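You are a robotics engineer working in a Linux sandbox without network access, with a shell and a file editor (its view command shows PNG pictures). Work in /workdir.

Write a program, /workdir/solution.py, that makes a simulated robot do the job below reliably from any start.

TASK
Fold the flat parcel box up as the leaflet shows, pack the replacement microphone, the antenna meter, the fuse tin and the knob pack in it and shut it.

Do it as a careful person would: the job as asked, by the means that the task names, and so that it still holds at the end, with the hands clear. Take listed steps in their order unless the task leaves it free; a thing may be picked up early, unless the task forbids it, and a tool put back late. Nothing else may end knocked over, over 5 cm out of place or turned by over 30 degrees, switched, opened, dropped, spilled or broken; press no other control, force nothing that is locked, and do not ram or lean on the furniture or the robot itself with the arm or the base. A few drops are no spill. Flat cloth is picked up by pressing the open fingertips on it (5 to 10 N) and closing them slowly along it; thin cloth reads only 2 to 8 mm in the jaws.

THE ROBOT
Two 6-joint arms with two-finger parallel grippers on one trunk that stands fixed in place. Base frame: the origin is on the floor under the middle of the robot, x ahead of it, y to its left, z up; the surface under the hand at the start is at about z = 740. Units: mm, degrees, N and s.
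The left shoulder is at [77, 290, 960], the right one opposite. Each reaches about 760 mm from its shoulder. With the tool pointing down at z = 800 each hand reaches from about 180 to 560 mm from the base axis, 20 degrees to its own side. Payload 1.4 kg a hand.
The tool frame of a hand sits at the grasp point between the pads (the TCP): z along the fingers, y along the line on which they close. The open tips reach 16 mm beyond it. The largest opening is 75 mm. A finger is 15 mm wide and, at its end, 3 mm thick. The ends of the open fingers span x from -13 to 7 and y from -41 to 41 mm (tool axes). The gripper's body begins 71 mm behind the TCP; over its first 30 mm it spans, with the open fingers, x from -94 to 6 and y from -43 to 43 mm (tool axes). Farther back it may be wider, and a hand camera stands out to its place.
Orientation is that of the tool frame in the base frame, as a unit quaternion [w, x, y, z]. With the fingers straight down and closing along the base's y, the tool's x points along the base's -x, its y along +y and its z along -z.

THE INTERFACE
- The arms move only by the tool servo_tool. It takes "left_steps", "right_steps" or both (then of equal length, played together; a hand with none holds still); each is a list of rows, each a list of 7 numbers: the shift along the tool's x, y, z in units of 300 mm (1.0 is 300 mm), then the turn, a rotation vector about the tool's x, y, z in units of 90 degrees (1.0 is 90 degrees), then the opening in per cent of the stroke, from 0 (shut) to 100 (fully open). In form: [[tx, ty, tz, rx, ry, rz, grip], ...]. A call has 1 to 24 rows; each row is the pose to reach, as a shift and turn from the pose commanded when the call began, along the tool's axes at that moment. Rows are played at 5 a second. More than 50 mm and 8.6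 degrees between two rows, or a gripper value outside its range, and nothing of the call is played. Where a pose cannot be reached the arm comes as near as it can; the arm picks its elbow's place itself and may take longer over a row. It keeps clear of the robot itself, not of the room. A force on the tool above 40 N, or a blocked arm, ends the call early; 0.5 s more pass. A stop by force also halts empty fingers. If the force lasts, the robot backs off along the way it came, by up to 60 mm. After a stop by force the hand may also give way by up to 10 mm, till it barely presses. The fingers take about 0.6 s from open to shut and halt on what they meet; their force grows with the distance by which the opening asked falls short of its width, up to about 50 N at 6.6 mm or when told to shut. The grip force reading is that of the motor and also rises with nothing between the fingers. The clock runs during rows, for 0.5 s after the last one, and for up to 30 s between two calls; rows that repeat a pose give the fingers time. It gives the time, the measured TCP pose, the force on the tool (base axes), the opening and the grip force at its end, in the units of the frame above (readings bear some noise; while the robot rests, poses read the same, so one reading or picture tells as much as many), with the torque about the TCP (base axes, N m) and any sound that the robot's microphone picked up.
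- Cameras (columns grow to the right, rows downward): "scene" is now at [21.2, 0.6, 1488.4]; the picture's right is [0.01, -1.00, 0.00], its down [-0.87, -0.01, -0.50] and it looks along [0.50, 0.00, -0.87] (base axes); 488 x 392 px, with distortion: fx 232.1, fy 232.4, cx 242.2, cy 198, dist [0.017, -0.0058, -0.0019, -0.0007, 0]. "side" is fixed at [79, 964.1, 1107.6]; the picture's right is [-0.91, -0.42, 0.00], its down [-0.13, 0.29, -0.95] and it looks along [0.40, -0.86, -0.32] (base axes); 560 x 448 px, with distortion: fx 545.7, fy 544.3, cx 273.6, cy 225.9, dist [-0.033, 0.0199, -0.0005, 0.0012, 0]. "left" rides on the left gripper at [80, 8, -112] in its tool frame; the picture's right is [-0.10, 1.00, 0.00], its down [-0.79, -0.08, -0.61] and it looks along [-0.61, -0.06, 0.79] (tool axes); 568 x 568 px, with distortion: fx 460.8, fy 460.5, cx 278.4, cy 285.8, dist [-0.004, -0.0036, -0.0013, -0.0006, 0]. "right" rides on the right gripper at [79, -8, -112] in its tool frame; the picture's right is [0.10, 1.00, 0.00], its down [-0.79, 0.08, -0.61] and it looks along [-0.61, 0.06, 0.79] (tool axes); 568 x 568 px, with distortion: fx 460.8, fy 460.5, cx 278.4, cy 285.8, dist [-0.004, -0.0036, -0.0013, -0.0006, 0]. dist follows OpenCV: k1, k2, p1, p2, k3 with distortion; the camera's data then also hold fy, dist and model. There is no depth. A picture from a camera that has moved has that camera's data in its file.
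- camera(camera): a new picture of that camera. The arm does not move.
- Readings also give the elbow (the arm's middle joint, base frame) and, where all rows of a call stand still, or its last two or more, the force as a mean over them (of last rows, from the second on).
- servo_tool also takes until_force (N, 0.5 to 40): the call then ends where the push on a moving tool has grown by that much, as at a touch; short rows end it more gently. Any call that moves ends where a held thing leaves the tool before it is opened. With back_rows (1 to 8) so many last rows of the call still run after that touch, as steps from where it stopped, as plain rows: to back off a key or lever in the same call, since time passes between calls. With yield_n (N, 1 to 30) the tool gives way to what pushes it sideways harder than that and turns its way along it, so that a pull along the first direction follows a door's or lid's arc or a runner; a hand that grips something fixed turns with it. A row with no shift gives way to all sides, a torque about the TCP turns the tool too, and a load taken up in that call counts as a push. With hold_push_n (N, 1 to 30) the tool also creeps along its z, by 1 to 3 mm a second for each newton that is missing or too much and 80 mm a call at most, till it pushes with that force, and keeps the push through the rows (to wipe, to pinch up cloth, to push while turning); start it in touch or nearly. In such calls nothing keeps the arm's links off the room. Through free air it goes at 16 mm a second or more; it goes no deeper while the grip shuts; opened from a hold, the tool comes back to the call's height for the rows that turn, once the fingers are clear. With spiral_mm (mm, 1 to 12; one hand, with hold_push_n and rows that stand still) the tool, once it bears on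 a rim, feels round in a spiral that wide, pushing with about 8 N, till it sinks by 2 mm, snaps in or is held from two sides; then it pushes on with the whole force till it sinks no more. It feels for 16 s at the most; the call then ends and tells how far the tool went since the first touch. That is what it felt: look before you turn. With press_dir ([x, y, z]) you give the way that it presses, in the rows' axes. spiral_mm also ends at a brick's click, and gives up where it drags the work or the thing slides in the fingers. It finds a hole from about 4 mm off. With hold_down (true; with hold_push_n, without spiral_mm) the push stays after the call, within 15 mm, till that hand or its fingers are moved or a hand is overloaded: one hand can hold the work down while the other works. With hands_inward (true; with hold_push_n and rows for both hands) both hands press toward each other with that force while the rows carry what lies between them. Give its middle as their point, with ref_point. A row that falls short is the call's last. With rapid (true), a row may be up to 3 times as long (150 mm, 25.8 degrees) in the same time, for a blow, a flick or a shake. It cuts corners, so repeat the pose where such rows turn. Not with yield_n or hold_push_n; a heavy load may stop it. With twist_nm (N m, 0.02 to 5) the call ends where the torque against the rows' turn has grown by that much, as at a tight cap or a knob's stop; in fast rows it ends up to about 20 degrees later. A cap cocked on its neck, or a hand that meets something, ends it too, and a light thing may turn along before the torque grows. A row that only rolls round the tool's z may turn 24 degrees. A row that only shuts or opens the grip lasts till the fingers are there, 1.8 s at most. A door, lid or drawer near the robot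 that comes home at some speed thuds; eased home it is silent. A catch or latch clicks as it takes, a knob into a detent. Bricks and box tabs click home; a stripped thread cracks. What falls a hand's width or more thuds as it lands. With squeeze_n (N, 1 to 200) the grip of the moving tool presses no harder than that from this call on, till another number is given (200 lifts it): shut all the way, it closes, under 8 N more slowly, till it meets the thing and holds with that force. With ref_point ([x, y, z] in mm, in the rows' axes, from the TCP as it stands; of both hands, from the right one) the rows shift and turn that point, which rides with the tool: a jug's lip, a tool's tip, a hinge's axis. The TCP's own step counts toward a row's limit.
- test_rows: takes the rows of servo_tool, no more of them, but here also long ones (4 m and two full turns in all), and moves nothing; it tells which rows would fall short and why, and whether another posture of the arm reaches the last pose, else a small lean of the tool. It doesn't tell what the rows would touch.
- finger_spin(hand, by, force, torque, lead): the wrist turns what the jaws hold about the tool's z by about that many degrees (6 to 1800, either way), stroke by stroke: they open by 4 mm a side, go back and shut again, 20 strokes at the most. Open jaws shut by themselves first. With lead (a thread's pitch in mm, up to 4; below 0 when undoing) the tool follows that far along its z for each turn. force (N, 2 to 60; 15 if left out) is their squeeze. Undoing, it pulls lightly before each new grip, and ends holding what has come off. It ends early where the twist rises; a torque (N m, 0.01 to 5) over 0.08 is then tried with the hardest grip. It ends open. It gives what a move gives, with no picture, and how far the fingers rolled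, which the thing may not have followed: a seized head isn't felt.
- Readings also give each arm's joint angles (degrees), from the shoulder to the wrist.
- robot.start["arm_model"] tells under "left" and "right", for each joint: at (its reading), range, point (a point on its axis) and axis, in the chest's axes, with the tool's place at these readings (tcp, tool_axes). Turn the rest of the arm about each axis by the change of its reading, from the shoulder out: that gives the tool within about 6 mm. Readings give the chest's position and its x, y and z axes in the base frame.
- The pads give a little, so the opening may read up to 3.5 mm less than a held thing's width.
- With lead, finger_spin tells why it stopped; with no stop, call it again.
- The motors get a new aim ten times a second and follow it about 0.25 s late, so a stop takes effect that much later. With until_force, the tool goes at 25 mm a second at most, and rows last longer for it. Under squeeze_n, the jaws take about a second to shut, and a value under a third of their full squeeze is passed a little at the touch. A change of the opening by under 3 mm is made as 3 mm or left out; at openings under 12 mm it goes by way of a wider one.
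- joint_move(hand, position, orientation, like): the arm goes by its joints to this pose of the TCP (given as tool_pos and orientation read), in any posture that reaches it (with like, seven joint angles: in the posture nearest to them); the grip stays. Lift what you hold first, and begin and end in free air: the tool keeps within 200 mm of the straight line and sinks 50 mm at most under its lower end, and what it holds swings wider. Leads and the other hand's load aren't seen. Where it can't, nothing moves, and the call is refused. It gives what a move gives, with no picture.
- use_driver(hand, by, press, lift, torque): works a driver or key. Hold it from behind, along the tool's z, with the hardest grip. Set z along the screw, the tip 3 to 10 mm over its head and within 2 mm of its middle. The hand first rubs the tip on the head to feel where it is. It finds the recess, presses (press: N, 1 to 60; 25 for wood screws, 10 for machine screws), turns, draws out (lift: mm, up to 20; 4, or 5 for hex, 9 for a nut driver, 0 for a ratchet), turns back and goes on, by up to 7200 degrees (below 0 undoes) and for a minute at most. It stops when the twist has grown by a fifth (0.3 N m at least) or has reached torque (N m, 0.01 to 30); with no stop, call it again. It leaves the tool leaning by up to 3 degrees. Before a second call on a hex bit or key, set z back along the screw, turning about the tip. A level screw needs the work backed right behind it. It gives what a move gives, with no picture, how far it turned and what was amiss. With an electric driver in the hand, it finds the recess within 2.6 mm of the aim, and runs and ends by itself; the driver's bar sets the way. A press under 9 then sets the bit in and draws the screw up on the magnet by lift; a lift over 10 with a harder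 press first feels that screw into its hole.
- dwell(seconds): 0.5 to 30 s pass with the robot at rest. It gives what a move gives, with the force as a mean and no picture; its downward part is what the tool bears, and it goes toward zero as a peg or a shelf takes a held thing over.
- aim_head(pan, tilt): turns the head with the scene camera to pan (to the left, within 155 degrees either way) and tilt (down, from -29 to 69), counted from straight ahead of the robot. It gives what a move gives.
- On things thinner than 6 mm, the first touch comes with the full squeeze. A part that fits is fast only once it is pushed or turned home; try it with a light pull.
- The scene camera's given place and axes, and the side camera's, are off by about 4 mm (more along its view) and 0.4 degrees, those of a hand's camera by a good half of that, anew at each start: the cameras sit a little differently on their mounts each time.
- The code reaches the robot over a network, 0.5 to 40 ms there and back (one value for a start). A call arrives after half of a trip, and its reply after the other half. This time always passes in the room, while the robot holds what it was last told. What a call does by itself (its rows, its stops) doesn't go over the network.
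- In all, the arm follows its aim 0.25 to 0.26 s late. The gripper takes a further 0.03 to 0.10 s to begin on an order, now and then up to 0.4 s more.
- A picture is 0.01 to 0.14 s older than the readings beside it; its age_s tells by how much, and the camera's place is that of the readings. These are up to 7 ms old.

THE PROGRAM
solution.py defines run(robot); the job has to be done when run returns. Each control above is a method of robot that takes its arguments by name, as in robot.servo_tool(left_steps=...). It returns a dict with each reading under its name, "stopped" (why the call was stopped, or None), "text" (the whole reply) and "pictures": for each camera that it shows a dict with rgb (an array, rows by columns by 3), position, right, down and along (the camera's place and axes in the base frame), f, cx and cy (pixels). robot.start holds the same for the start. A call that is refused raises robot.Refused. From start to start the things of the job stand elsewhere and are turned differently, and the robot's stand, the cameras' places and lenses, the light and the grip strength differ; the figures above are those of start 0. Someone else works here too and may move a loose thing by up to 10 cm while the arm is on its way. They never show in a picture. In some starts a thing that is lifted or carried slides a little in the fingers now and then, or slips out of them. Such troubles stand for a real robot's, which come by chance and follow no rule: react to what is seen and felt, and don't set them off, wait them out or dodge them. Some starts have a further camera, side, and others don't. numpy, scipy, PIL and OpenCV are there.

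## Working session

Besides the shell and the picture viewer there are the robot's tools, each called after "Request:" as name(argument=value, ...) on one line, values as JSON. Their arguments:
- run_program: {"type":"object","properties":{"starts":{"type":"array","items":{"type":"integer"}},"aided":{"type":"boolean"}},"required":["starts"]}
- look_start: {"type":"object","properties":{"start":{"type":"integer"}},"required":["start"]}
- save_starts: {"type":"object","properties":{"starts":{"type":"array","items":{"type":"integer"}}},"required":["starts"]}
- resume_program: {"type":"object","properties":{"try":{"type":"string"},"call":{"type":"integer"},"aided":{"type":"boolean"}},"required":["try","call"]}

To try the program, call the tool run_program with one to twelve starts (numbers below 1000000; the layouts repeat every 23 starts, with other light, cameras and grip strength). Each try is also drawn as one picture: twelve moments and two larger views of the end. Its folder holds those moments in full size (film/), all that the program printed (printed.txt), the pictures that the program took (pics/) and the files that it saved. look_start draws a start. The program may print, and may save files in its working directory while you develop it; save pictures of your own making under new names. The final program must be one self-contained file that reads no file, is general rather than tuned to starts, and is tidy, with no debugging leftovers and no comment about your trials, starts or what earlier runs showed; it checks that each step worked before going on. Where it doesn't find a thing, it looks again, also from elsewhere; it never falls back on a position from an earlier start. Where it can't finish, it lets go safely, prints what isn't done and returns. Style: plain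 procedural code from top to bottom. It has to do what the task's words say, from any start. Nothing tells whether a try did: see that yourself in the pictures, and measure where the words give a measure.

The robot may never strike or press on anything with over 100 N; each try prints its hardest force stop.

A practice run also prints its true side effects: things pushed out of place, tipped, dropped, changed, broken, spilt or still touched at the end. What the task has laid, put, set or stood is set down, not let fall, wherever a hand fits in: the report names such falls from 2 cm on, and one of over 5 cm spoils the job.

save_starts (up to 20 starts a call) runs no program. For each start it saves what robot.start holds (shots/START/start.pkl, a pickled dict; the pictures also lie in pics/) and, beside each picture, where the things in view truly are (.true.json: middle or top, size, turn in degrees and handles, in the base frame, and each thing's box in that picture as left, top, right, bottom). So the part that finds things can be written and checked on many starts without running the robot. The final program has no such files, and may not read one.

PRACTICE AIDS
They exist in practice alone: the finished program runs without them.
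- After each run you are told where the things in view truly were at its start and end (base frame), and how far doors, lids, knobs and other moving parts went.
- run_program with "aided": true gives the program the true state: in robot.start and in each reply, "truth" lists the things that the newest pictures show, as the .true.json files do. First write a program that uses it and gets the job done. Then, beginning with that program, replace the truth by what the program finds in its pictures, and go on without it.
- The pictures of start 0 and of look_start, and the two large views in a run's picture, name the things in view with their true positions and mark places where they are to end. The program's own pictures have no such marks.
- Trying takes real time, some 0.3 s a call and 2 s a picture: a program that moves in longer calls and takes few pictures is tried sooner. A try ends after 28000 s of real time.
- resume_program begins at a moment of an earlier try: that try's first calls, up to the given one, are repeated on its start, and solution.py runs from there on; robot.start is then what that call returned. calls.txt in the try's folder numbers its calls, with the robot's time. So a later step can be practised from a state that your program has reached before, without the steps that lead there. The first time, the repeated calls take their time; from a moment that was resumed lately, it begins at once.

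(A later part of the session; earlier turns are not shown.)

View /workdir/runs/040_start11/film.png

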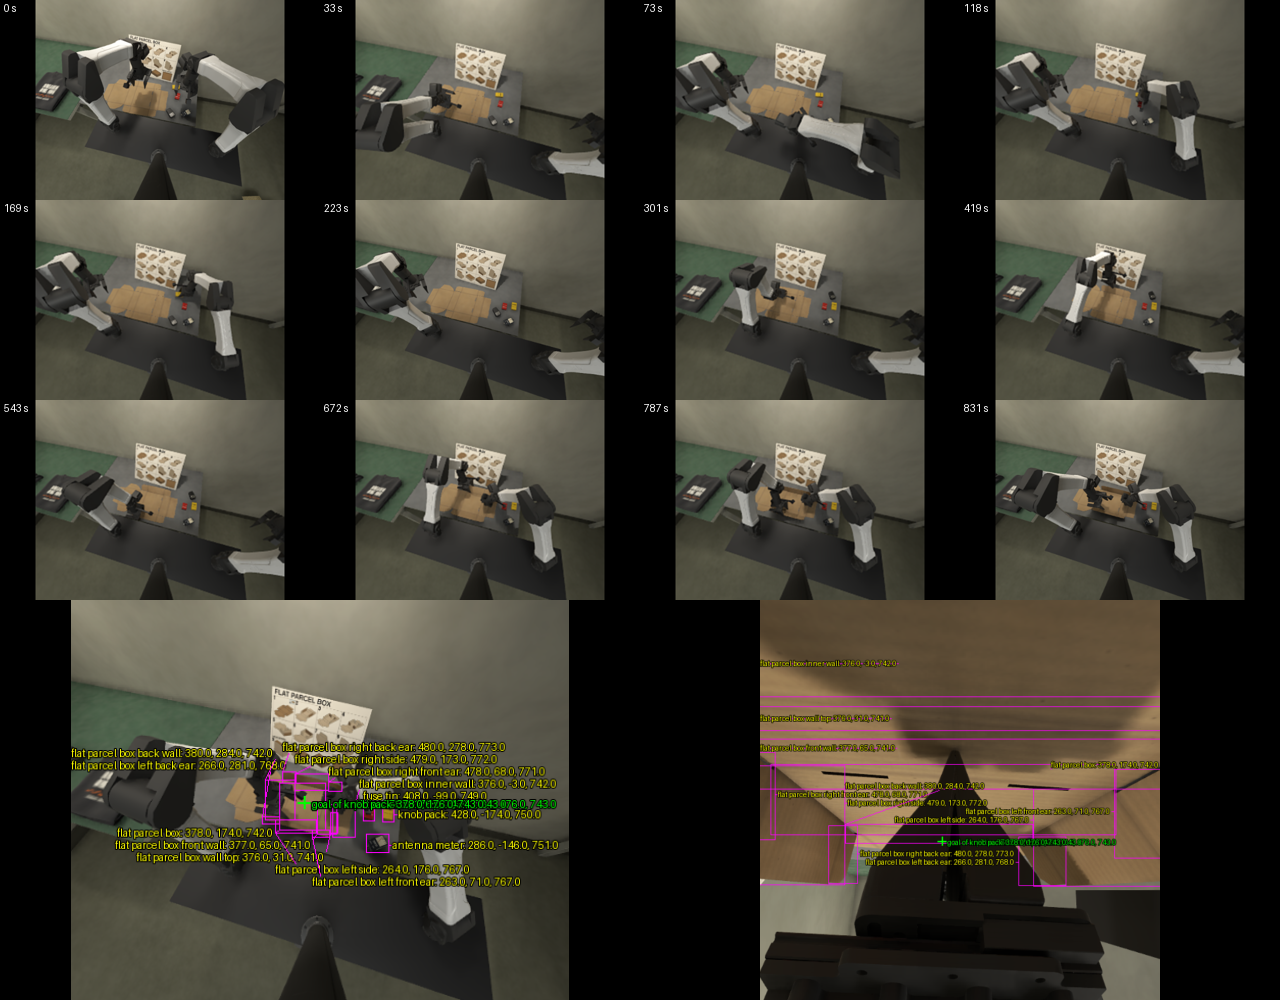

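```bash
cd /workdir && ls && wc -l src/*.py && cat mk.sh lg.sh && cat src/a_kin.py src/b_move.py
```

```text
__pycache__
arm.py
cal1.py
cal2.py
cal3.py
cal_views.pkl
ck
dall.sh
dev
dry.py
ds.py
fit7.pkl
geo.py
lg.sh
lib.py
mk.sh
mont.py
off.py
old
pics
runs
shots
solution.py
src
start0
t1.py
t10.py
t11.py
t12.py
t13.py
t14.py
t15.py
t16.py
t17.py
t18.py
t19.py
t2.py
t20.py
t21.py
t22.py
t3.py
t4.py
t5.py
t6.py
t7.py
t8.py
t9.py
tab.py
v
   100 src/a_kin.py
   207 src/b_move.py
   290 src/c_see.py
   232 src/cc_track.py
   161 src/cd_things.py
   271 src/d_survey.py
   111 src/dbg.py
   343 src/e_fold.py
   182 src/f_lid.py
   227 src/g_items.py
    35 src/z_run.py
  2159 total
#!/bin/bash
cd /workdir; cat src/a_kin.py src/b_move.py src/c_see.py src/cc_track.py src/cd_things.py $(ls src/[d-z]_*.py) src/dbg.py "$@" > solution.py; python -m py_compile solution.py
#!/bin/bash
# lg.sh run start [from-pattern] : compact log
sed -n "/${3:-.}/,\$p" /workdir/runs/$1_start$2/log.txt | sed -E 's/\[ +/[/g; s/ +/ /g; s/\. /  /g; s/ +/ /g; s/ r \[[^]]*\] f/ f/; s/ f \[-?0 -?0 -?0\.?\]//; s/\(the readings.*//' | grep -v '^ *File\|^ *[~^]*$' | cut -c1-${W:-170}
"""Fold the flat parcel box, pack the four things in it and shut it."""
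import cv2
import numpy as np
from scipy.ndimage import gaussian_filter, gaussian_filter1d, map_coordinates
from scipy.optimize import least_squares
from scipy.spatial import cKDTree
from scipy.spatial.transform import Rotation

# ---------------------------------------------------------------- geometry

X, Y, Z = np.eye(3)
DOWN = np.diag([-1., 1., -1.])
SIDE = {'left': 1, 'right': -1}
LIMITS = np.array([[-148, 173], [-88, 118], [24, 175], [-88, 88], [2, 178], [-118, 118]], float)
STIFFNESS = np.array([80., 80, 80, 10, 10, 10])      # N m per radian
FRICTION = np.array([.45, 1.3, .8, .75, .7, .8])     # degrees by which a joint trails its aim
BACKLASH = np.array([.17, 0, 0, .05, .1, .16])
TIP = np.array([.5, 0, 16])                          # middle of the finger ends, tool frame
HULL = np.array([[x, y * s, z] for s in (-1, 1) for x, y, z in
                 [(0, 41, 16), (-94, 62, -52), (7, 62, -52), (98, 26, -100), (-94, 43, -110)]], float)
TABLE = 740.


def unit(v):
    return np.asarray(v, float) / np.linalg.norm(v)


def turn(vector):
    """Rotation matrix of a rotation vector in degrees."""
    return cv2.Rodrigues(np.radians(np.asarray(vector, float)))[0]


def rot(axis, degrees):
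    return turn(unit(axis) * degrees)


def turn_of(R):
    return np.degrees(Rotation.from_matrix(R).as_rotvec())


def frame(z, x):
    """Tool axes with the fingers along z and the camera's side toward x."""
    z = unit(z)
    x = unit(x - z * np.dot(x, z))
    return np.array([x, np.cross(z, x), z]).T


def forward(hand, q):
    """TCP, tool axes, joint places and joint axes at the joint angles q."""
    s = SIDE[hand]
    R = rot(Z, -s * q[0])
    p1 = np.array([60., 300 * s, 960])
    p2 = p1 + R[:, 0] * 20
    axes = [-s * Z, R[:, 1], R[:, 1], R[:, 1]]
    R = R @ rot(Y, q[1])
    p3 = p2 + R[:, 2] * 264
    R = R @ rot(Y, q[2] - 90)
    p4 = p3 + R @ [245, 0, 60]
    R = R @ rot(Y, q[3] - 90)
    p5 = p4 - R[:, 2] * 74
    axes.append(s * R[:, 0])
    R = R @ rot(X, s * (q[4] - 90))
    axes.append(s * R[:, 2])
    R = R @ rot(Z, s * q[5])
    return p5 + R @ [-44, 0, -166.3], R @ DOWN, np.array([p1, p2, p3, p4, p5, p5]), np.array(axes)


def inverse(hand, p, R):
    """Joint angles for a tool pose, and the room left to the nearest limit (below 0: out of reach)."""
    s = SIDE[hand]
    wrist = p - 44 * R[:, 0] - 166.3 * R[:, 2] - [60, 300 * s, 960]
    azimuth = np.degrees(np.arctan2(wrist[1], wrist[0]))
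    M = rot(Z, -azimuth) @ R @ DOWN
    lean = np.degrees(np.arcsin(np.clip(-M[1, 2], -1, 1)))
    pitch = np.degrees(np.arctan2(M[0, 2], M[2, 2]))
    M = rot(X, -lean) @ rot(Y, -pitch) @ M
    r = np.hypot(wrist[0], wrist[1]) - 20 + 74 * np.sin(np.radians(pitch))
    z = wrist[2] + 74 * np.cos(np.radians(pitch))
    span, fore = np.hypot(r, z), np.hypot(245, 60)
    bend = np.arccos(np.clip((span ** 2 - 264 ** 2 - fore ** 2) / (2 * 264 * fore), -1, 1))
    q2 = np.degrees(np.arctan2(r, z) - np.arctan2(fore * np.sin(bend), 264 + fore * np.cos(bend)))
    q3 = np.degrees(bend + np.arctan2(60, 245))
    q = np.array([-s * azimuth, q2, q3, pitch + 180 - q2 - q3, 90 + s * lean,
                  s * np.degrees(np.arctan2(M[1, 0], M[0, 0]))])
    return q, min((q - LIMITS[:, 0]).min(), (LIMITS[:, 1] - q).min(), (260 + fore - span) / 2 - 3)


def balls(hand, q, gap):
    """The arm as a set of balls: their middles and radii."""
    p, R, places, axes = forward(hand, q)
    tool = lambda *point: p + R @ point
    rods = [(places[1], places[2], 45, 6), (places[2], places[2], 60, 1), (places[2], places[3], 40, 7),
            (places[3], places[4], 38, 3), (places[4], places[4] + axes[4] * SIDE[hand] * 62, 36, 3),
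            (tool(-44, 0, -90), tool(-44, 0, -170), 32, 4), (tool(0, 0, -125), tool(82, 0, -118), 22, 4)]
    rods += [(tool(x, -27, -87), tool(x, 27, -87), 21, 3) for x in (-10, -44, -78)]
    for s in (-1, 1):
        rods += [(tool(0, s * gap / 2, 8), tool(-30, s * (gap / 2 + 4), -32), 13, 4),
                 (tool(-8, s * (gap / 2 + 9), -54), tool(-56, s * (gap / 2 + 9), -54), 17, 3)]
    return (np.vstack([np.linspace(a, b, n) for a, b, radius, n in rods]),
            np.concatenate([[radius] * n for a, b, radius, n in rods]))

# ---------------------------------------------------------------- moving

S = {}       # the robot, its newest readings and what is known of the room
ARM = {}     # for each hand: its calibration and what it was last told


class GiveUp(Exception):
    pass


def call(name, **arguments):
    reply = getattr(S['robot'], name)(**arguments)
    S['read'] = {**S['read'], **reply}
    S['clicks'] += str(reply.get('heard')).count('click')
    return reply


def motors(hand):
    return np.delete(np.array(S['read'][hand + '_joint angles'], float), 2)


def joints(hand):
    return motors(hand) - BACKLASH * np.clip((ARM[hand]['told'] - motors(hand)) / .2, -1, 1)


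def opening(hand):
    return S['read'][hand + '_opening']


def true_pose(hand, q):
    p, R = forward(hand, q + ARM[hand]['offset'])[:2]
    return p + ARM[hand]['shift'], R


def solve(hand, p, R):
    """Joint readings at which the tool truly has this pose, and the room to the limits."""
    q, room = inverse(hand, p - ARM[hand]['shift'], R)
    q = q - ARM[hand]['offset']
    return q, min(room + 3, (q - LIMITS[:, 0]).min(), (LIMITS[:, 1] - q).min())


def nearest(hand, p, R, point):
    """Joint readings that bring a tool point to p, with the tool turned as nearly to R as the joints allow."""
    q, room = solve(hand, p - R @ point, R)
    if room > 2:
        return q

    def errors(q):
        at, axes = true_pose(hand, q)
        return np.r_[at + axes @ point - p, turn_of(axes @ R.T) / 4]

    offset = ARM[hand]['offset']
    low, high = LIMITS[:, 0] + np.maximum(2, -1 - offset), LIMITS[:, 1] - np.maximum(2, offset - 1)
    fit = least_squares(errors, np.clip(q, low + .1, high - .1), bounds=(low, high))
    S['eased'] = max(S.get('eased', 0), 4 * np.abs(fit.fun).max())
    if np.abs(fit.fun).max() > 4:
        raise GiveUp('a pose is out of the %s arm\'s reach' % hand)
    return fit.x


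def where(hand, point=TIP):
    p, R = true_pose(hand, joints(hand))
    return p + R @ point


def arm_gap(readings, gaps):
    """The room between the two arms at these joint readings and openings."""
    (a, r), (b, s) = (balls(hand, readings[hand] + ARM[hand]['offset'], gaps[hand]) for hand in SIDE)
    apart = a[:, None] - b + ARM['left']['shift'] - ARM['right']['shift']
    return (np.linalg.norm(apart, axis=2) - r[:, None] - s).min()


def yielding(hand, q, force, point):
    """By how many degrees the soft joints must be overdriven to push with this force at a tool point."""
    p, R, places, axes = forward(hand, q)
    return np.degrees((np.cross(p + R @ point - places, force) * axes).sum(1) / 1000 / STIFFNESS)


def take_over(hand):
    """Start planning from where the arm stands."""
    q = motors(hand)
    ARM[hand].update(q=q, told=q, way=np.zeros(6), push=np.zeros(6), force=np.zeros(3))


def begin(robot):
    S.update(robot=robot, read=dict(robot.start), clicks=0, items={}, fold={name: 0. for name in PANELS if name != 'base'})
    for hand in SIDE:
        ARM[hand] = dict(offset=np.zeros(6), shift=np.zeros(3), mount=np.zeros(6), grip=100.,
                         lead=FRICTION.copy(), sag=np.zeros(6))
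        take_over(hand)


def aim(hand, q, push, grip):
    """One row: the joint aims that bring the arm to q against its friction."""
    arm = ARM[hand]
    arm['way'] = np.clip(arm['way'] + (q + push - arm['q'] - arm['push']) / .15, -1, 1)
    arm.update(q=q, push=push)
    told = q + arm['lead'] * arm['way'] + arm['sag'] + push
    return np.clip(told, LIMITS[:, 0] + .7, LIMITS[:, 1] - .7), grip, q


def plan(hand, stops, point=TIP, step=35., angle=7., gap=None, force=(0, 0, 0), rest=0, rows=1):
    """Rows that carry a tool point in straight lines through stops, each a place and tool axes."""
    arm = ARM[hand]
    p0, R0 = true_pose(hand, arm['q'])
    p0, push0, poses = p0 + R0 @ point, arm['push'], []
    for p, R in stops:
        p, R = p0 if p is None else p, R0 if R is None else R
        spin = turn_of(R0.T @ R)
        n = int(np.ceil(max(np.linalg.norm(p - p0) / step, np.linalg.norm(spin) / angle, rows)))
        poses += [(p0 + (p - p0) * i / n, R0 @ turn(spin * i / n)) for i in range(1, n + 1)]
        p0, R0 = p, R
    path = [nearest(hand, p, R, point) for p, R in poses]
    grip = arm['grip'] if gap is None else gap / .75
    aims, arm['force'] = [], np.array(force, float)
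    for i, q in enumerate(path):
        share = min(1., (i + 1) / min(len(path), max(rows, 3)))
        push = push0 * (1 - share) + yielding(hand, q, arm['force'], point) * share
        aims.append(aim(hand, q, push, grip))
    return aims + aims[-1:] * rest


def play(plans, **options):
    """Play the rows of one hand or of both. Tells whether all of them ran."""
    queue = {hand: [] for hand in plans}
    last = {hand: ARM[hand]['told'] for hand in plans}
    for i in range(max(map(len, plans.values()))):
        rows = {hand: plans[hand][min(i, len(plans[hand]) - 1)] for hand in plans}
        room = arm_gap({hand: rows[hand][2] if hand in rows else ARM[hand]['q'] for hand in SIDE},
                       {hand: max(rows[hand][1] * .75 if hand in rows else 0, opening(hand)) for hand in SIDE})
        S['room'] = min(S.get('room', 999), room)
        if room < 0:
            for hand in plans:
                ARM[hand]['q'] = motors(hand)
            raise GiveUp('the arms would touch')
        pairs = [(forward(hand, last[hand]), forward(hand, rows[hand][0])) for hand in plans]
        n = int(max(max(np.linalg.norm(b[0] - a[0]) / 44, np.linalg.norm(turn_of(a[1].T @ b[1])) / 7.8)
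                    for a, b in pairs)) + 1
        for hand, (q, grip, _) in rows.items():
            queue[hand] += [(last[hand] + (q - last[hand]) * j / n, grip) for j in range(1, n + 1)]
            last[hand] = q
    for first in range(0, max(map(len, queue.values())), 20):
        steps = {}
        for hand in plans:
            p0, R0 = forward(hand, ARM[hand]['told'])[:2]
            steps[hand + '_steps'] = []
            for q, grip in queue[hand][first:first + 20]:
                p, R = forward(hand, q)[:2]
                row = [*R0.T @ (p - p0) / 300, *turn_of(R0.T @ R) / 90, np.clip(grip, 0, 100)]
                steps[hand + '_steps'].append([float(value) for value in row])
                ARM[hand].update(told=q, grip=grip)
        reply = call('servo_tool', **steps, **options)
        if reply['stopped'] or any('reach' in key for key in reply):
            for hand in plans:
                take_over(hand)
            for hand in set(SIDE) - set(plans) if reply['stopped'] else []:
                arm = ARM[hand]
                arm['told'] = motors(hand)
                if arm['force'].any():
                    move(hand, (None, None), force=arm['force'], rows=3)
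            return False
    return True


def move(hand, *stops, squeeze=None, **how):
    return play({hand: plan(hand, stops, **how)}, **({'squeeze_n': squeeze} if squeeze else {}))


def steer(hand, stop, point=TIP, most=6., **how):
    """A short move against a springy load: what the arm falls short by raises the push of the next one."""
    arm = ARM[hand]
    move(hand, stop, point=point, force=arm['force'], **how)
    p, R = true_pose(hand, arm['q'])
    miss = p + R @ point - where(hand, point)
    p, R, places, axes = forward(hand, arm['q'])
    levers = np.cross(axes, p + R @ point - places)
    give = levers.T @ (levers / STIFFNESS[:, None]) / 1000
    force = arm['force'] + .7 * np.linalg.solve(give + np.eye(3) * .7, miss)
    arm['force'] = force * min(1., most / max(np.linalg.norm(force), 1e-9))
    return miss


def sweep_joints(hand, goal, gap=None):
    """Rows that go to these joint readings by the joints."""
    arm = ARM[hand]
    grip, arm['force'] = arm['grip'] if gap is None else gap / .75, np.zeros(3)
    path = np.linspace(arm['q'], goal, int(np.abs(goal - arm['q']).max() / 7) + 2)
    return [aim(hand, q, np.zeros(6), grip) for q in path[1:]]


def settle(hand, point=TIP, within=1.):
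    """In free air, learn the joints' friction and sag till the arm stands where it should."""
    arm = ARM[hand]
    play({hand: [aim(hand, arm['q'], arm['push'], arm['grip'])]})
    for _ in range(4):
        p, R = true_pose(hand, arm['q'])
        miss = arm['q'] - joints(hand)
        if np.linalg.norm(p + R @ point - where(hand, point)) < within and np.abs(miss).max() < .45:
            break
        off = np.abs(miss) > [.09, .09, .09, .17, .17, .25]
        lesson = np.clip(miss, -.6, .6) * (np.abs(arm['way']) > .9) * off
        arm['lead'] = np.clip(arm['lead'] + lesson * arm['way'] / 2, .3 * FRICTION, 2 * FRICTION)
        arm['sag'] = np.clip(arm['sag'] + lesson / 2, -1.5, 1.5)
        arm['way'] = np.where(off, np.sign(miss), arm['way'])
        play({hand: [aim(hand, arm['q'], arm['push'], arm['grip'])] * 2})
```

```bash
cd /workdir && cat src/c_see.py src/cc_track.py
```

```text
# ---------------------------------------------------------------- the box

def mirrored(half):
    return half + [(-u, v) for u, v in half[::-1]]


# Box frame: u away from the robot, v toward the lid, z up from the table.
# Each panel: its parent, a point of its crease, the crease's axis and its outline on the flat blank.
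PANELS = {
    'base': (None, None, None, mirrored([(96.5, -79), (96.5, 79)])),
    'front': ('base', (0, -79), (-1, 0), mirrored([(97, -140.2), (97, -79)])),
    'top': ('front', (0, -140.2), (-1, 0), mirrored([(93.7, -146.7), (93.7, -140.2)])),
    'inner': ('top', (0, -146.7), (-1, 0), mirrored(
        [(37, -205.5), (38, -208.5), (68, -208.5), (69, -205.5), (91, -205.5), (93.5, -146.7)])),
    'back': ('base', (0, 79), (1, 0), mirrored([(97, 79), (97, 140.2)])),
    'lid': ('back', (0, 140.2), (1, 0), mirrored([(91.5, 140.2), (91.5, 288.3)])),
    'flap': ('lid', (0, 288.3), (1, 0), mirrored([(87, 288.3), (76, 341.3)])),
}
for end, e in (('near', -1), ('far', 1)):
    PANELS[end + ' side'] = ('base', (96.5 * e, 0), (0, -e),
                             [(u * e, v) for u, v in [(96.5, -75.8), (157.6, -75.8), (157.6, 75.8), (96.5, 75.8)]])
    for wall, w in (('front', -1), ('back', 1)):
        PANELS['%s %s ear' % (end, wall)] = (end + ' side', (0, 75.8 * w), (w, 0), [
            (u * e, v * w) for u, v in [(99, 75.8), (155.5, 75.8), (155.5, 115), (145.5, 135.6), (99, 135.6)]])
    PANELS[end + ' wing'] = ('lid', (91.5 * e, 0), (0, -e), [(u * e, v) for u, v in [
        (91.5, 146.5), (102, 148), (114, 156), (128, 174), (145, 204), (145, 261), (91.5, 282)]])
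BLANK = np.array(mirrored([
    (0, -205.5), (37, -205.5), (38, -208.5), (68, -208.5), (69, -205.5), (91, -205.5), (93.7, -140.2),
    (97, -140.2), (97, -135.6), (145.5, -135.6), (155.5, -115), (155.5, -75.8), (157.6, -75.8), (157.6, 75.8),
    (155.5, 75.8), (155.5, 115), (145.5, 135.6), (97, 135.6), (97, 140.2), (91.5, 140.2), (91.5, 146.5),
    (102, 148), (114, 156), (128, 174), (145, 204), (145, 261), (91.5, 282), (91.5, 288.3), (87, 288.3),
    (76, 341.3), (0, 341.3)]))
CREASES = [[(-96, -79), (96, -79)], [(-96, 79), (96, 79)], [(-96, 140.2), (96, 140.2)], [(-90, 288.3), (90, 288.3)]]
for e in (-1, 1):
    CREASES += [[(96.5 * e, -76), (96.5 * e, 76)], [(91.5 * e, 150), (91.5 * e, 280)],
                [(36 * e, -71.4), (70 * e, -71.4)]]
    for w in (-1, 1):
        CREASES += [[(100 * e, 75.8 * w), (154 * e, 75.8 * w)], [(98.3 * e, 78 * w), (98.3 * e, 134 * w)]]
CARD = 2.7


def heading(pose=None):
    return rot(Z, (S['box'] if pose is None else pose)[2])


def way(u, v, z):
    return heading() @ [u, v, z]


def to_room(points, pose=None):
    pose = S['box'] if pose is None else pose
    return np.asarray(points, float) @ heading(pose).T + [pose[0], pose[1], TABLE]


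def place(u, v, z):
    return to_room([u, v, z])


def folded(name, fold):
    """The turn and shift that bring a panel of the flat blank to its place, with the creases at these angles."""
    parent, point, axis, outline = PANELS[name]
    if parent is None:
        return np.eye(3), 1.5 * Z
    R, shift = folded(parent, fold)
    bend, point = rot([*axis, 0], fold[name]), np.r_[point, 0]
    return R @ bend, shift + R @ (point - bend @ point)


def on_panel(name, point, along, camera, **angles):
    """A tool pose given on a panel of the flat blank: its place, the fingers' direction and the camera's side."""
    R, shift = folded(name, {**S['fold'], **angles})
    return to_room(R @ point + shift), frame(heading() @ R @ along, heading() @ R @ camera)


def along_line(corners, step):
    """Points along a line of corners on the flat blank, with the normal to the right of each."""
    points, normals = [], []
    corners = np.asarray(corners, float)
    for a, b in zip(corners[:-1], corners[1:]):
        length = np.linalg.norm(b - a)
        for s in np.arange(3, length - 2.9, step) if length >= 8 else []:
            points.append([*a + (b - a) * s / length, CARD])
            normals.append([(b - a)[1] / length, -(b - a)[0] / length, 0])
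    return np.array(points), np.array(normals)


# ---------------------------------------------------------------- cameras

NAILS = np.array([[5.9, -39.2, 15], [5.9, 39.2, 15]])      # the open fingers' corners that the camera sees


def hand_mount(hand, error):
    s = SIDE[hand]
    right = unit([-.098 * s, .995, 0])
    along = unit([-.6126, -.06 * s, .7882])
    return error[:3] + [80, 8 * s, -112.3], turn(error[3:]) @ np.array([right, np.cross(along, right), along]).T


def hand_camera(hand, q, arm=None):
    """True place and axes of a hand's camera at the joint readings q."""
    arm = arm or ARM[hand]
    p, R = forward(hand, q + arm['offset'])[:2]
    spot, axes = hand_mount(hand, arm['mount'])
    return p + arm['shift'] + R @ spot, R @ axes


def nudged(camera, by):
    """A camera shifted and turned about a point near the fingertips."""
    p, C = camera
    R = turn(by[3:])
    return p + 140 * (C[:, 2] - R @ C[:, 2]) + by[:3], R @ C


def project(picture, points, camera=None):
    p, C = camera or picture['camera']
    local = (points - p) @ C
    depth = np.maximum(local[..., 2], 1.)
    x, y = np.clip(local[..., 0] / depth, -2, 2), np.clip(local[..., 1] / depth, -2, 2)
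    k1, k2, p1, p2, k3 = picture['dist']
    r2 = x * x + y * y
    bulge = 1 + r2 * (k1 + r2 * (k2 + r2 * k3))
    return np.stack([picture['f'] * (x * bulge + 2 * p1 * x * y + p2 * (r2 + 2 * x * x)) + picture['cx'],
                     picture['fy'] * (y * bulge + p1 * (r2 + 2 * y * y) + 2 * p2 * x * y) + picture['cy']], -1)


def prepare(picture, name, arms):
    """A picture with its camera's true place, its colours and the parts of it that the robot hides."""
    rgb = gaussian_filter(picture['rgb'].astype(np.float32), (.8, .8, 0))
    light = rgb.mean(-1)
    axes = np.array([picture['right'], picture['down'], picture['along']]).T
    picture = dict(picture, name=name, arms=arms, smooth=rgb, light=np.log(light + 5),
                   brown=(rgb[..., 0] - rgb[..., 2]) / (light + 15),
                   camera=hand_camera(name, arms[name][0]) if name in SIDE else (np.array(picture['position']), axes))
    picture['hidden'] = covered(picture)
    size = .25 if name in SIDE else 1
    picture['card'] = cv2.resize(card_mask(picture), None, fx=size, fy=size, interpolation=cv2.INTER_AREA)
    return picture


def photo(name):
    picture = call('camera', camera=name)['pictures'][name]
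    return prepare(picture, name, {hand: (joints(hand), opening(hand)) for hand in SIDE})


def sample(image, pixels):
    return map_coordinates(image, [pixels[..., 1], pixels[..., 0]], order=1, mode='nearest')


def in_view(picture, pixels, border=6):
    return ((pixels > border) & (pixels < np.array(picture['light'].shape[::-1]) - 1 - border)).all(-1)


def card_mask(picture):
    """+1 where the picture shows card, -1 where it shows something else, 0 where the fingers hide it."""
    return np.where(picture['hidden'] > 0, 0, np.where(picture['brown'] > .33, 1, -1)).astype(np.float32)


def overhead(picture, image, xs, ys, height=0.):
    """An image redrawn as seen from above, one pixel for each of the places xs by ys."""
    grid = np.stack(np.meshgrid(xs, ys, [TABLE + height], indexing='ij'), -1)[:, :, 0]
    pixels = project(picture, grid).astype(np.float32)
    return cv2.remap(image, pixels[..., 0], pixels[..., 1], cv2.INTER_LINEAR)


def match_blank(picture, yaws):
    """The pose at which the blank's outline best covers the card in a picture, and the share covered."""
    xs, ys = np.arange(-300, 1200, 4.), np.arange(-900, 1300, 4.)
    seen = overhead(picture, card_mask(picture), xs, ys, CARD)
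    best = (-np.inf, None)
    for yaw in yaws:
        shape = np.zeros((191, 191), np.uint8)
        corners = (BLANK @ rot(Z, yaw)[:2, :2].T)[:, ::-1] / 4 + 95
        cv2.fillPoly(shape, [np.round(corners).astype(np.int32)], 1)
        pattern = 2. * shape - cv2.dilate(shape, np.ones((11, 11)))
        score = cv2.matchTemplate(seen, pattern.astype(np.float32), cv2.TM_CCORR) / shape.sum()
        i, j = np.unravel_index(score.argmax(), score.shape)
        best = max(best, (score[i, j], (xs[i + 95], ys[j + 95], yaw)), key=lambda pair: pair[0])
    return np.array(best[1], float), best[0]


def find_marks(picture, camera, points, normals, reach, line):
    """Search across the blank's rim (or, with line, its creases) for where the picture shows it."""
    at = project(picture, points, camera)
    tangent = project(picture, points + np.cross(Z, normals), camera) - at
    tangent /= np.linalg.norm(tangent, axis=1, keepdims=True) + 1e-9
    across = tangent[:, ::-1] * [1, -1]
    across *= np.sign(((project(picture, points + normals, camera) - at) * across).sum(1, keepdims=True))
    s = np.arange(-reach - 6, reach + 6.1, .5)
    strip = (at[:, None, None] + across[:, None, None] * s[:, None, None]
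             + tangent[:, None, None] * np.arange(-3, 3.1, 1.5)[:, None])
    if line:
        strength = gaussian_filter1d(sample(picture['light'], strip).mean(-1), 5, order=2) / .0003
    else:
        card = picture['brown'] * np.exp(picture['light'] / 2)
        strength = -gaussian_filter1d(sample(card, strip).mean(-1), 2, order=1) / .12
    strength[sample(picture['hidden'], strip).any(-1)] = 0
    strength[:, :12] = strength[:, -12:] = 0
    k = (strength * np.exp(-.5 * (s / reach) ** 2)).argmax(1)
    before, peak, after = (strength[np.arange(len(k)), k + i] for i in (-1, 0, 1))
    good = in_view(picture, at) & (peak > 1) & (np.minimum(before, after) > 0)
    shift = s[k] + np.clip((after - before) / np.maximum(2 * peak - before - after, 1e-6), -2, 2) / 4
    return good, at + across * shift[:, None], across * (.6 if line else 1)


def blank_marks(picture, camera, pose, reach):
    """Points of the flat blank, the pixels where they are seen and the direction in which that is known."""
    groups = [along_line(BLANK, 4)]
    if reach <= 12 and picture['name'] in SIDE:
        groups.append([np.vstack(part) for part in zip(*(along_line(line, 6) for line in CREASES))])
    found = []
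    for line, (points, normals) in enumerate(groups):
        good, pixels, across = find_marks(picture, camera, to_room(points, pose), normals @ heading(pose).T, reach, line)
        found.append((points[good], pixels[good], across[good]))
    return [np.vstack(part) for part in zip(*found)]


def misfit(picture, camera, pose, marks):
    points, pixels, across = marks
    return ((project(picture, to_room(points, pose), camera) - pixels) * across).sum(1)


def fit_view(picture, pose):
    """Marks of the flat blank in a hand's picture whose camera may be some degrees off, or None."""
    weights = picture['card']
    rim = to_room(along_line(BLANK, 4)[0], pose)
    trials = []
    for spin in range(-9, 10, 3):
        camera = nudged(picture['camera'], np.r_[0, 0, 0, picture['camera'][1][:, 2] * spin])
        shape = np.zeros(np.array(weights.shape) + 48, np.uint8)
        cv2.fillPoly(shape, [np.round(project(picture, rim, camera) / 4 + 24).astype(np.int32)], 1)
        score = cv2.matchTemplate(shape.astype(np.float32), weights, cv2.TM_CCORR)
        trials.append((score.max(), spin, np.array(np.unravel_index(score.argmax(), score.shape)) - 24))
    _, spin, shift = max(trials, key=lambda trial: trial[0])
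    p, C = picture['camera']
    tilt = C @ [-np.degrees(4 * shift[0] / picture['f']), np.degrees(4 * shift[1] / picture['f']), spin]
    by = np.r_[140 * (turn(tilt) @ C[:, 2] - C[:, 2]), tilt]
    for reach in (24, 16, 12, 8, 5, 4):
        marks = blank_marks(picture, nudged(picture['camera'], by), pose, reach)
        by = least_squares(lambda x: np.r_[misfit(picture, nudged(picture['camera'], x), pose, marks),
                                           x[:3] / 10, x[3:] / 4],
                           by, loss='cauchy', f_scale=max(.7, reach / 6)).x
    errors = np.abs(misfit(picture, nudged(picture['camera'], by), pose, marks))
    return marks if len(errors) > 90 and np.median(errors) < .5 else None


def find_nails(hand, pictures):
    """The pixels of the open fingers' corners, from several pictures with changing background."""
    if len(pictures) < 4:
        return None
    light = np.percentile([picture['smooth'].mean(-1) for picture in pictures], 70, axis=0)
    seen = []
    for x, y in project(pictures[0], NAILS, hand_mount(hand, np.zeros(6))).astype(int):
        patch = cv2.resize(light[y - 30:y + 40, x - 30:x + 30], None, fx=4, fy=4, interpolation=cv2.INTER_CUBIC)
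        dark, bright = np.percentile(patch, 5), np.median(patch[:20])
        rows, columns = np.nonzero(patch < (dark + bright) / 2)
        if bright < 2 * dark or rows.min() < 8:
            return None
        top = rows <= rows.min() + 10
        seen.append([x - 30.4 + columns[top].mean() / 4, y - 30.4 + rows.min() / 4])
    return hand, pictures[0], np.array(seen)


def calibrate(hands, views):
    """Fit the joints' offsets, the arms' places, the cameras' mounts and the blank's pose to the views."""
    spread = np.r_[[1.] * 3, [3.] * 3, 12, 2.5, 8, [1.5] * 3, [.25] * 3]

    nails = [find_nails(hand, [picture for picture, marks in views if picture['name'] == hand]) for hand in hands]
    nails = [found for found in nails if found]

    def unpack(x):
        return {hand: dict(offset=y[:6], shift=y[6:9], mount=y[9:])
                for hand, y in zip(hands, x[3:].reshape(-1, 15))}

    def errors(x):
        arms = unpack(x)
        parts = [misfit(picture, hand_camera(picture['name'], picture['arms'][picture['name']][0], arms[picture['name']]), x[:3], marks)
                 for picture, marks in views if picture['name'] in hands]
        parts += [8 * (project(picture, NAILS, hand_mount(hand, arms[hand]['mount'])) - seen).ravel()
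                  for hand, picture, seen in nails]
        known = np.r_[(x[:3] - S['first seen']) / [6, 6, 1], (x[3:].reshape(-1, 15) / spread).ravel()]
        return np.r_[np.concatenate(parts) / 8, known]

    x = np.r_[S['box'], np.concatenate([ARM[hand][key] for hand in hands for key in ('offset', 'shift', 'mount')])]
    x = least_squares(errors, x, loss='soft_l1').x
    S['box'] = x[:3]
    for hand, values in unpack(x).items():
        ARM[hand].update(values)
    return np.median(np.abs(errors(x))) * 8



# ---------------------------------------------------------------- following the box as it is folded

NAMES = list(PANELS)
CUT, CREASE, SLOT = range(3)


def outline_marks():
    """Points on the panels' edges: panel, kind, place on the flat blank and outward normal."""
    rows = [(0, SLOT, u * e, -71.4, 0, 1) for u in range(40, 68, 6) for e in (-1, 1)]
    for index, (name, (parent, point, axis, outline)) in enumerate(PANELS.items()):
        corners = np.array(outline, float)
        hinges = [(other, np.array(panel[1]), np.array(panel[2])) for other, panel in PANELS.items()
                  if name in (other, panel[0]) and panel[0]]
        for a, b in zip(corners, np.roll(corners, -1, 0)):
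            length = np.linalg.norm(b - a)
            normal = np.array([b[1] - a[1], a[0] - b[0]]) / max(length, 1e-9)
            normal *= np.sign(cv2.contourArea(corners.astype(np.float32), True))
            for share in (np.arange(int(length / 6)) + .5) / max(int(length / 6), 1) if length > 9 else []:
                p = a + (b - a) * share
                on = [other for other, at, axis in hinges if abs((p - at) @ axis[::-1]) < .1
                      and cv2.pointPolygonTest(np.array(PANELS[other][3], np.float32), tuple(p), True) > -.2]
                if on in ([], [name]):
                    rows.append((index, CREASE if on else CUT, *p, *normal))
    rows = np.array(rows)
    level = np.zeros((len(rows), 1))
    return rows[:, 0].astype(int), rows[:, 1], np.c_[rows[:, 2:4], level], np.c_[rows[:, 4:], level]


MARK_PANEL, MARK_KIND, MARK_POINT, MARK_NORMAL = outline_marks()
STENCILS = [cv2.fillPoly(np.zeros((700, 700), np.uint8), [np.round(np.array(panel[3]) + 350).astype(np.int32)], 1)
            for panel in PANELS.values()]


def panel_frames(pose, fold):
    """For every panel, the turn and shift from the flat blank to its place in the room."""
    frames = {'base': (heading(pose), to_room(1.5 * Z, pose))}
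    for name, (parent, point, axis, outline) in list(PANELS.items())[1:]:
        R, shift = frames[parent]
        bend, point = turn(np.r_[axis, 0] * fold[name]), np.r_[point, 0]
        frames[name] = R @ bend, shift + R @ (point - bend @ point)
    return [np.array(part) for part in zip(*frames.values())]


def lay(frames, panels, points, shifted=True):
    return np.einsum('nij,nj->ni', frames[0][panels], points) + shifted * frames[1][panels]


def covered(picture):
    """Where the robot's own hands and arms hide the room in a picture."""
    mask = np.zeros(picture['light'].shape, np.uint8)
    for hand, (q, gap) in picture['arms'].items():
        if hand == picture['name']:
            mount = hand_mount(hand, ARM[hand]['mount'])
            finger = [(17, -7, 3), (-20, -36, 9), (-54, -62, 23), (-72, -62, 23)]
            for s in (-1, 1):
                for pair in zip(finger[:-1], finger[1:]):
                    corners = [(x, s * (gap / 2 + y), z) for z, back, thick in pair for x in (7, back) for y in (0, thick)]
                    cv2.fillConvexPoly(mask, cv2.convexHull(project(picture, np.array(corners), mount).astype(np.int32)), 1)
            mask[int(picture['cy']) + 134:] = 1
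        else:
            middles, radii = balls(hand, q + ARM[hand]['offset'], gap)
            middles = middles + ARM[hand]['shift']
            depths = (middles - picture['camera'][0]) @ picture['camera'][1][:, 2]
            for at, radius, depth in zip(project(picture, middles).astype(int), radii, depths):
                if depth > 40:
                    cv2.circle(mask, tuple(at.tolist()), int((radius + 5) * picture['f'] / depth), 1, -1)
    return cv2.dilate(mask, np.ones((9, 9) if picture['name'] in SIDE else (3, 3)))


def visible_marks(picture, camera, frames, fold, chosen):
    """Of the chosen marks, those in sight: their numbers, places on the blank, pixels, directions and looks."""
    index = np.nonzero(chosen)[0]
    panels, kinds, outward = MARK_PANEL[index], MARK_KIND[index], MARK_NORMAL[index]
    eyes = np.einsum('nji,nj->ni', frames[0], camera[0] - frames[1])
    faces = np.sign(eyes[:, 2])
    parents = np.array([NAMES.index(panel[0] or 'base') for panel in PANELS.values()])[panels]
    half = np.radians([fold.get(name, 0.) for name in NAMES])[panels, None] / 2
    inside = (faces[panels] > 0) & (faces[parents] > 0)
    crease = kinds == CREASE
    flat = crease & (np.abs(half[:, 0]) < .1) & (faces[panels] == faces[parents])
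    bisector = np.cos(half) * Z - np.sin(half) * outward
    offset = np.where(crease[:, None], bisector * np.where(inside[:, None], 1 / np.cos(np.minimum(half, 1)), -1),
                      faces[panels, None] * Z)
    points = MARK_POINT[index] + 1.5 * offset
    places = lay(frames, panels, points)
    rays = np.einsum('mji,nj->mni', frames[0], places - camera[0])
    share = -eyes[:, 2, None] / np.where(np.abs(rays[..., 2]) < 1e-6, 1e-6, rays[..., 2])
    hits = np.clip(eyes[:, None, :2] + share[..., None] * rays[..., :2] + 350.5, 0, 699).astype(int)
    hidden = np.zeros(len(index), bool)
    for panel, stencil in enumerate(STENCILS):
        hidden |= ((stencil[hits[panel, :, 1], hits[panel, :, 0]] > 0) & (share[panel] > 0) & (panels != panel)
                   & ((1 - share[panel]) * np.linalg.norm(rays[panel], axis=1) > 1) & ~(crease & (parents == panel)))
    at = project(picture, places, camera)
    tangent = project(picture, lay(frames, panels, points + np.cross(Z, outward)), camera) - at
    scale = np.linalg.norm(tangent, axis=1, keepdims=True) + 1e-9
    across = tangent[:, ::-1] * [1, -1] / scale
    away = np.where((crease & ~flat)[:, None], -bisector, outward)
    across *= np.sign(((project(picture, lay(frames, panels, points + away), camera) - at) * across).sum(1) + 1e-9)[:, None]
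    band = ((project(picture, lay(frames, panels, points - 3 * offset), camera) - at) * across).sum(1)
    keep = ~hidden & in_view(picture, at) & (sample(picture['hidden'], at) == 0) & ((places - camera[0]) @ camera[1][:, 2] > 30)
    parts = dict(index=index, points=points, at=at, across=across, band=np.maximum(band, 0) * (kinds == CUT),
                 line=flat | (kinds == SLOT), rim=(kinds == CUT) | (crease & (faces[panels] != faces[parents])),
                 length=3 * scale[:, 0])
    return {key: part[keep] for key, part in parts.items()}


def profiles(picture, marks, reach):
    """How much the picture looks like each mark's edge, at every half pixel across it."""
    s = np.arange(-reach - 5, reach + 5.1, .5)
    along = marks['across'][:, ::-1] * [1, -1] * np.clip(marks['length'], 1.5, 8)[:, None]
    strip = (marks['at'][:, None, None] + marks['across'][:, None, None] * s[:, None, None]
             + along[:, None, None] * np.linspace(-1, 1, 5)[:, None])
    outer = strip + (marks['across'] * marks['band'][:, None])[:, None, None]
    slope = lambda key, pixels: gaussian_filter1d(sample(picture[key], pixels).mean(-1), 1.5, order=1) * 2
    step = (np.tanh(np.abs(slope('light', strip)) / .08) + np.tanh(np.abs(slope('light', outer)) / .08)) / 2
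    rim = np.tanh(np.maximum(-slope('brown', outer), 0) / .08)
    line = np.tanh(np.maximum(gaussian_filter1d(sample(picture['light'], strip).mean(-1), 4, order=2), 0) / .0012)
    score = np.where(marks['line'][:, None], .7 * line, .7 * step + rim * marks['rim'][:, None]) - .25
    score[sample(picture['hidden'], strip[:, :, 2]) > 0] = 0
    return s[10:-10], score[:, 10:-10]


RIMS = [np.c_[points, np.zeros(len(points))] for points in (
    np.vstack([np.linspace(a, b, int(np.linalg.norm(np.subtract(b, a)) / 15) + 1, endpoint=False)
               for a, b in zip(panel[3], panel[3][1:] + panel[3][:1])]) for panel in PANELS.values())]


def moved_by(creases):
    """Which marks lie on panels that these creases move."""
    def hangs(name):
        return name in creases or (name != 'base' and hangs(PANELS[name][0]))
    return np.array([hangs(name) for name in NAMES])[MARK_PANEL]


def likeness(picture, camera, pose, fold, chosen, weight):
    """How well the box, so placed and folded, explains the edges and the card's colour in a picture."""
    frames = panel_frames(pose, fold)
    marks = visible_marks(picture, camera, frames, fold, chosen)
    score = 0.
    if len(marks['at']):
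        s, found = profiles(picture, marks, 4 if picture['name'] in SIDE else 1)
        found = ((found + .25) * np.exp(-.5 * (s / s[-1]) ** 2)).max(1)
        score = weight * np.where(MARK_KIND[marks['index']] == CUT, np.interp(found, (.15, .55, 1.4), (-1.5, 0, 1)),
                                  np.interp(found, (.05, .28, 1.2), (-1, 0, 1))).sum()
    shrink = len(picture['card']) / len(picture['light'])
    shape = np.zeros(picture['card'].shape, np.uint8)
    for R, shift, rim in zip(*frames, RIMS):
        pixels = (project(picture, rim @ R.T + shift, camera) + .5) * shrink - .5
        cv2.fillPoly(shape, [np.round(pixels * 8).astype(np.int32)], 1, shift=3)
    return score + (.15 if shrink < 1 else .3) * picture['card'][shape > 0].sum()


def shift_box(picture, pose, fold, chosen, spread):
    """The pose within some spread of the given one at which most of the box's edges fall on the picture's."""
    camera, frames = picture['camera'], panel_frames(pose, fold)
    marks = visible_marks(picture, camera, frames, fold, chosen)
    if len(marks['at']) < 12:
        return pose
    places = lay(frames, MARK_PANEL[marks['index']], marks['points'])
    middle = places.mean(0)
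    slopes = np.array([((project(picture, places + step, camera) - marks['at']) * marks['across']).sum(1)
                       for step in (X, Y, np.radians(np.cross(Z, places - middle)))])
    steps = np.linspace(-2.5, 2.5, 31) * spread
    trials = np.stack(np.meshgrid(steps, steps, steps[::3] / 5), -1).reshape(-1, 3)
    s, found = profiles(picture, marks, int(min(np.abs(trials @ slopes).max(), 80)) + 2)
    found = gaussian_filter1d(found, max(1., np.abs(slopes[:2]).mean() * spread / 4))
    cells = np.clip(np.round((trials @ slopes - s[0]) * 2).astype(int), 0, len(s) - 1)
    score = found[np.arange(len(found)), cells].sum(1) - ((trials * [1, 1, 5] / spread) ** 2).sum(1)
    dx, dy, spin = trials[score.argmax()]
    return np.r_[(rot(Z, spin) @ (to_room(0 * Z, pose) - middle) + middle)[:2] + [dx, dy], pose[2] + spin]


def scan_creases(picture, camera, pose, fold, ranges):
    """The angles within these ranges that fit best. A crease and the one that hangs on it are tried together."""
    fold = dict(fold)
    for name in [name for name in NAMES if name in ranges]:
        group = [name] + [other for other in ranges if (name, other) in (('back', 'lid'), ('front', 'inner'))]
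        chosen = moved_by(group)
        spans = [ranges[key] for key in group]
        for count in (9, 7, 7) if len(group) > 1 else (int(np.ptp(spans) / 2) + 3, 5):
            grids = [np.linspace(*span, count) for span in spans]
            trials = np.stack(np.meshgrid(*grids), -1).reshape(-1, len(group))
            if len(group) > 1 and name == 'back':
                trials[:, 1] -= trials[:, 0] - trials[:, 0].mean()
            weight = min(1., 2.5 / (grids[0][1] - grids[0][0])) ** 2
            scores = [likeness(picture, camera, pose, {**fold, **dict(zip(group, trial))}, chosen, weight)
                      - 1e-3 * np.abs(trial - [fold[key] for key in group]).sum() for trial in trials]
            best = trials[np.argmax(scores)]
            spans = [(angle - 1.3 * (grid[1] - grid[0]), angle + 1.3 * (grid[1] - grid[0])) for angle, grid in zip(best, grids)]
        fold.update(zip(group, best))
    return fold


def fit_box(picture, pose, fold, ranges, spread):
    """Fit the box's pose and its creases' angles to a picture."""
    loose = [name for name in NAMES if name in ranges or (abs(fold.get(name, 0)) > 5 and name not in ('top', 'inner'))]
    before = np.r_[pose, 0, 0, 0, [fold[name] for name in loose]]
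    doubt = np.r_[spread, spread, spread / 5, 2, .6, .6, [np.ptp(ranges[name]) / 3 if name in ranges else 1.5 for name in loose]]
    unpack = lambda x: (nudged(picture['camera'], np.r_[0, 0, x[3:6], 0]), x[:3], {**fold, **dict(zip(loose, x[6:]))})
    x = before.copy()
    x[:3] = shift_box(picture, pose, fold, ~moved_by(ranges), spread)
    scale = 1. if picture['name'] in SIDE else .4
    for attempt in range(2):
        angles = scan_creases(picture, *unpack(x), ranges)
        x[6:] = [angles[name] for name in loose]
        for reach in 7 * scale, 4 * scale, 3 * scale:
            camera, at, angles = unpack(x)
            marks = visible_marks(picture, camera, panel_frames(at, angles), angles, MARK_PANEL >= 0)
            if len(marks['at']) < 10:
                return None
            s, found = profiles(picture, marks, round(reach))
            k = (found * np.exp(-.5 * (s / reach) ** 2)).argmax(1)
            strength = np.clip(found[np.arange(len(k)), k], 0, 1)
            seen = marks['at'] + marks['across'] * s[k, None]

            def errors(x):
                camera, at, angles = unpack(x)
                places = lay(panel_frames(at, angles), MARK_PANEL[marks['index']], marks['points'])
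                misses = ((project(picture, places, camera) - seen) * marks['across']).sum(1) / scale / 1.5
                return np.r_[np.arcsinh(misses) * np.sqrt(strength) / 2, (x - before) / doubt]

            fit = least_squares(errors, x, max_nfev=8)
            x = fit.x
    camera, at, angles = unpack(x)
    matched = found[:, np.abs(s) <= 2 * scale].max(1) > .15
    unsure = np.sqrt(np.diag(np.linalg.inv(fit.jac.T @ fit.jac)))
    shares = {name: matched[moved_by([name])[marks['index']]] for name in ranges}
    return dict(pose=at, fold=angles, camera=camera, lift=x[3], share=matched.mean(), count=matched.sum(),
                unsure=dict(zip(loose, unsure[6:]), pose=unsure[:2].max()),
                shares={name: part.sum() / max(len(part), 6) for name, part in shares.items()})
```

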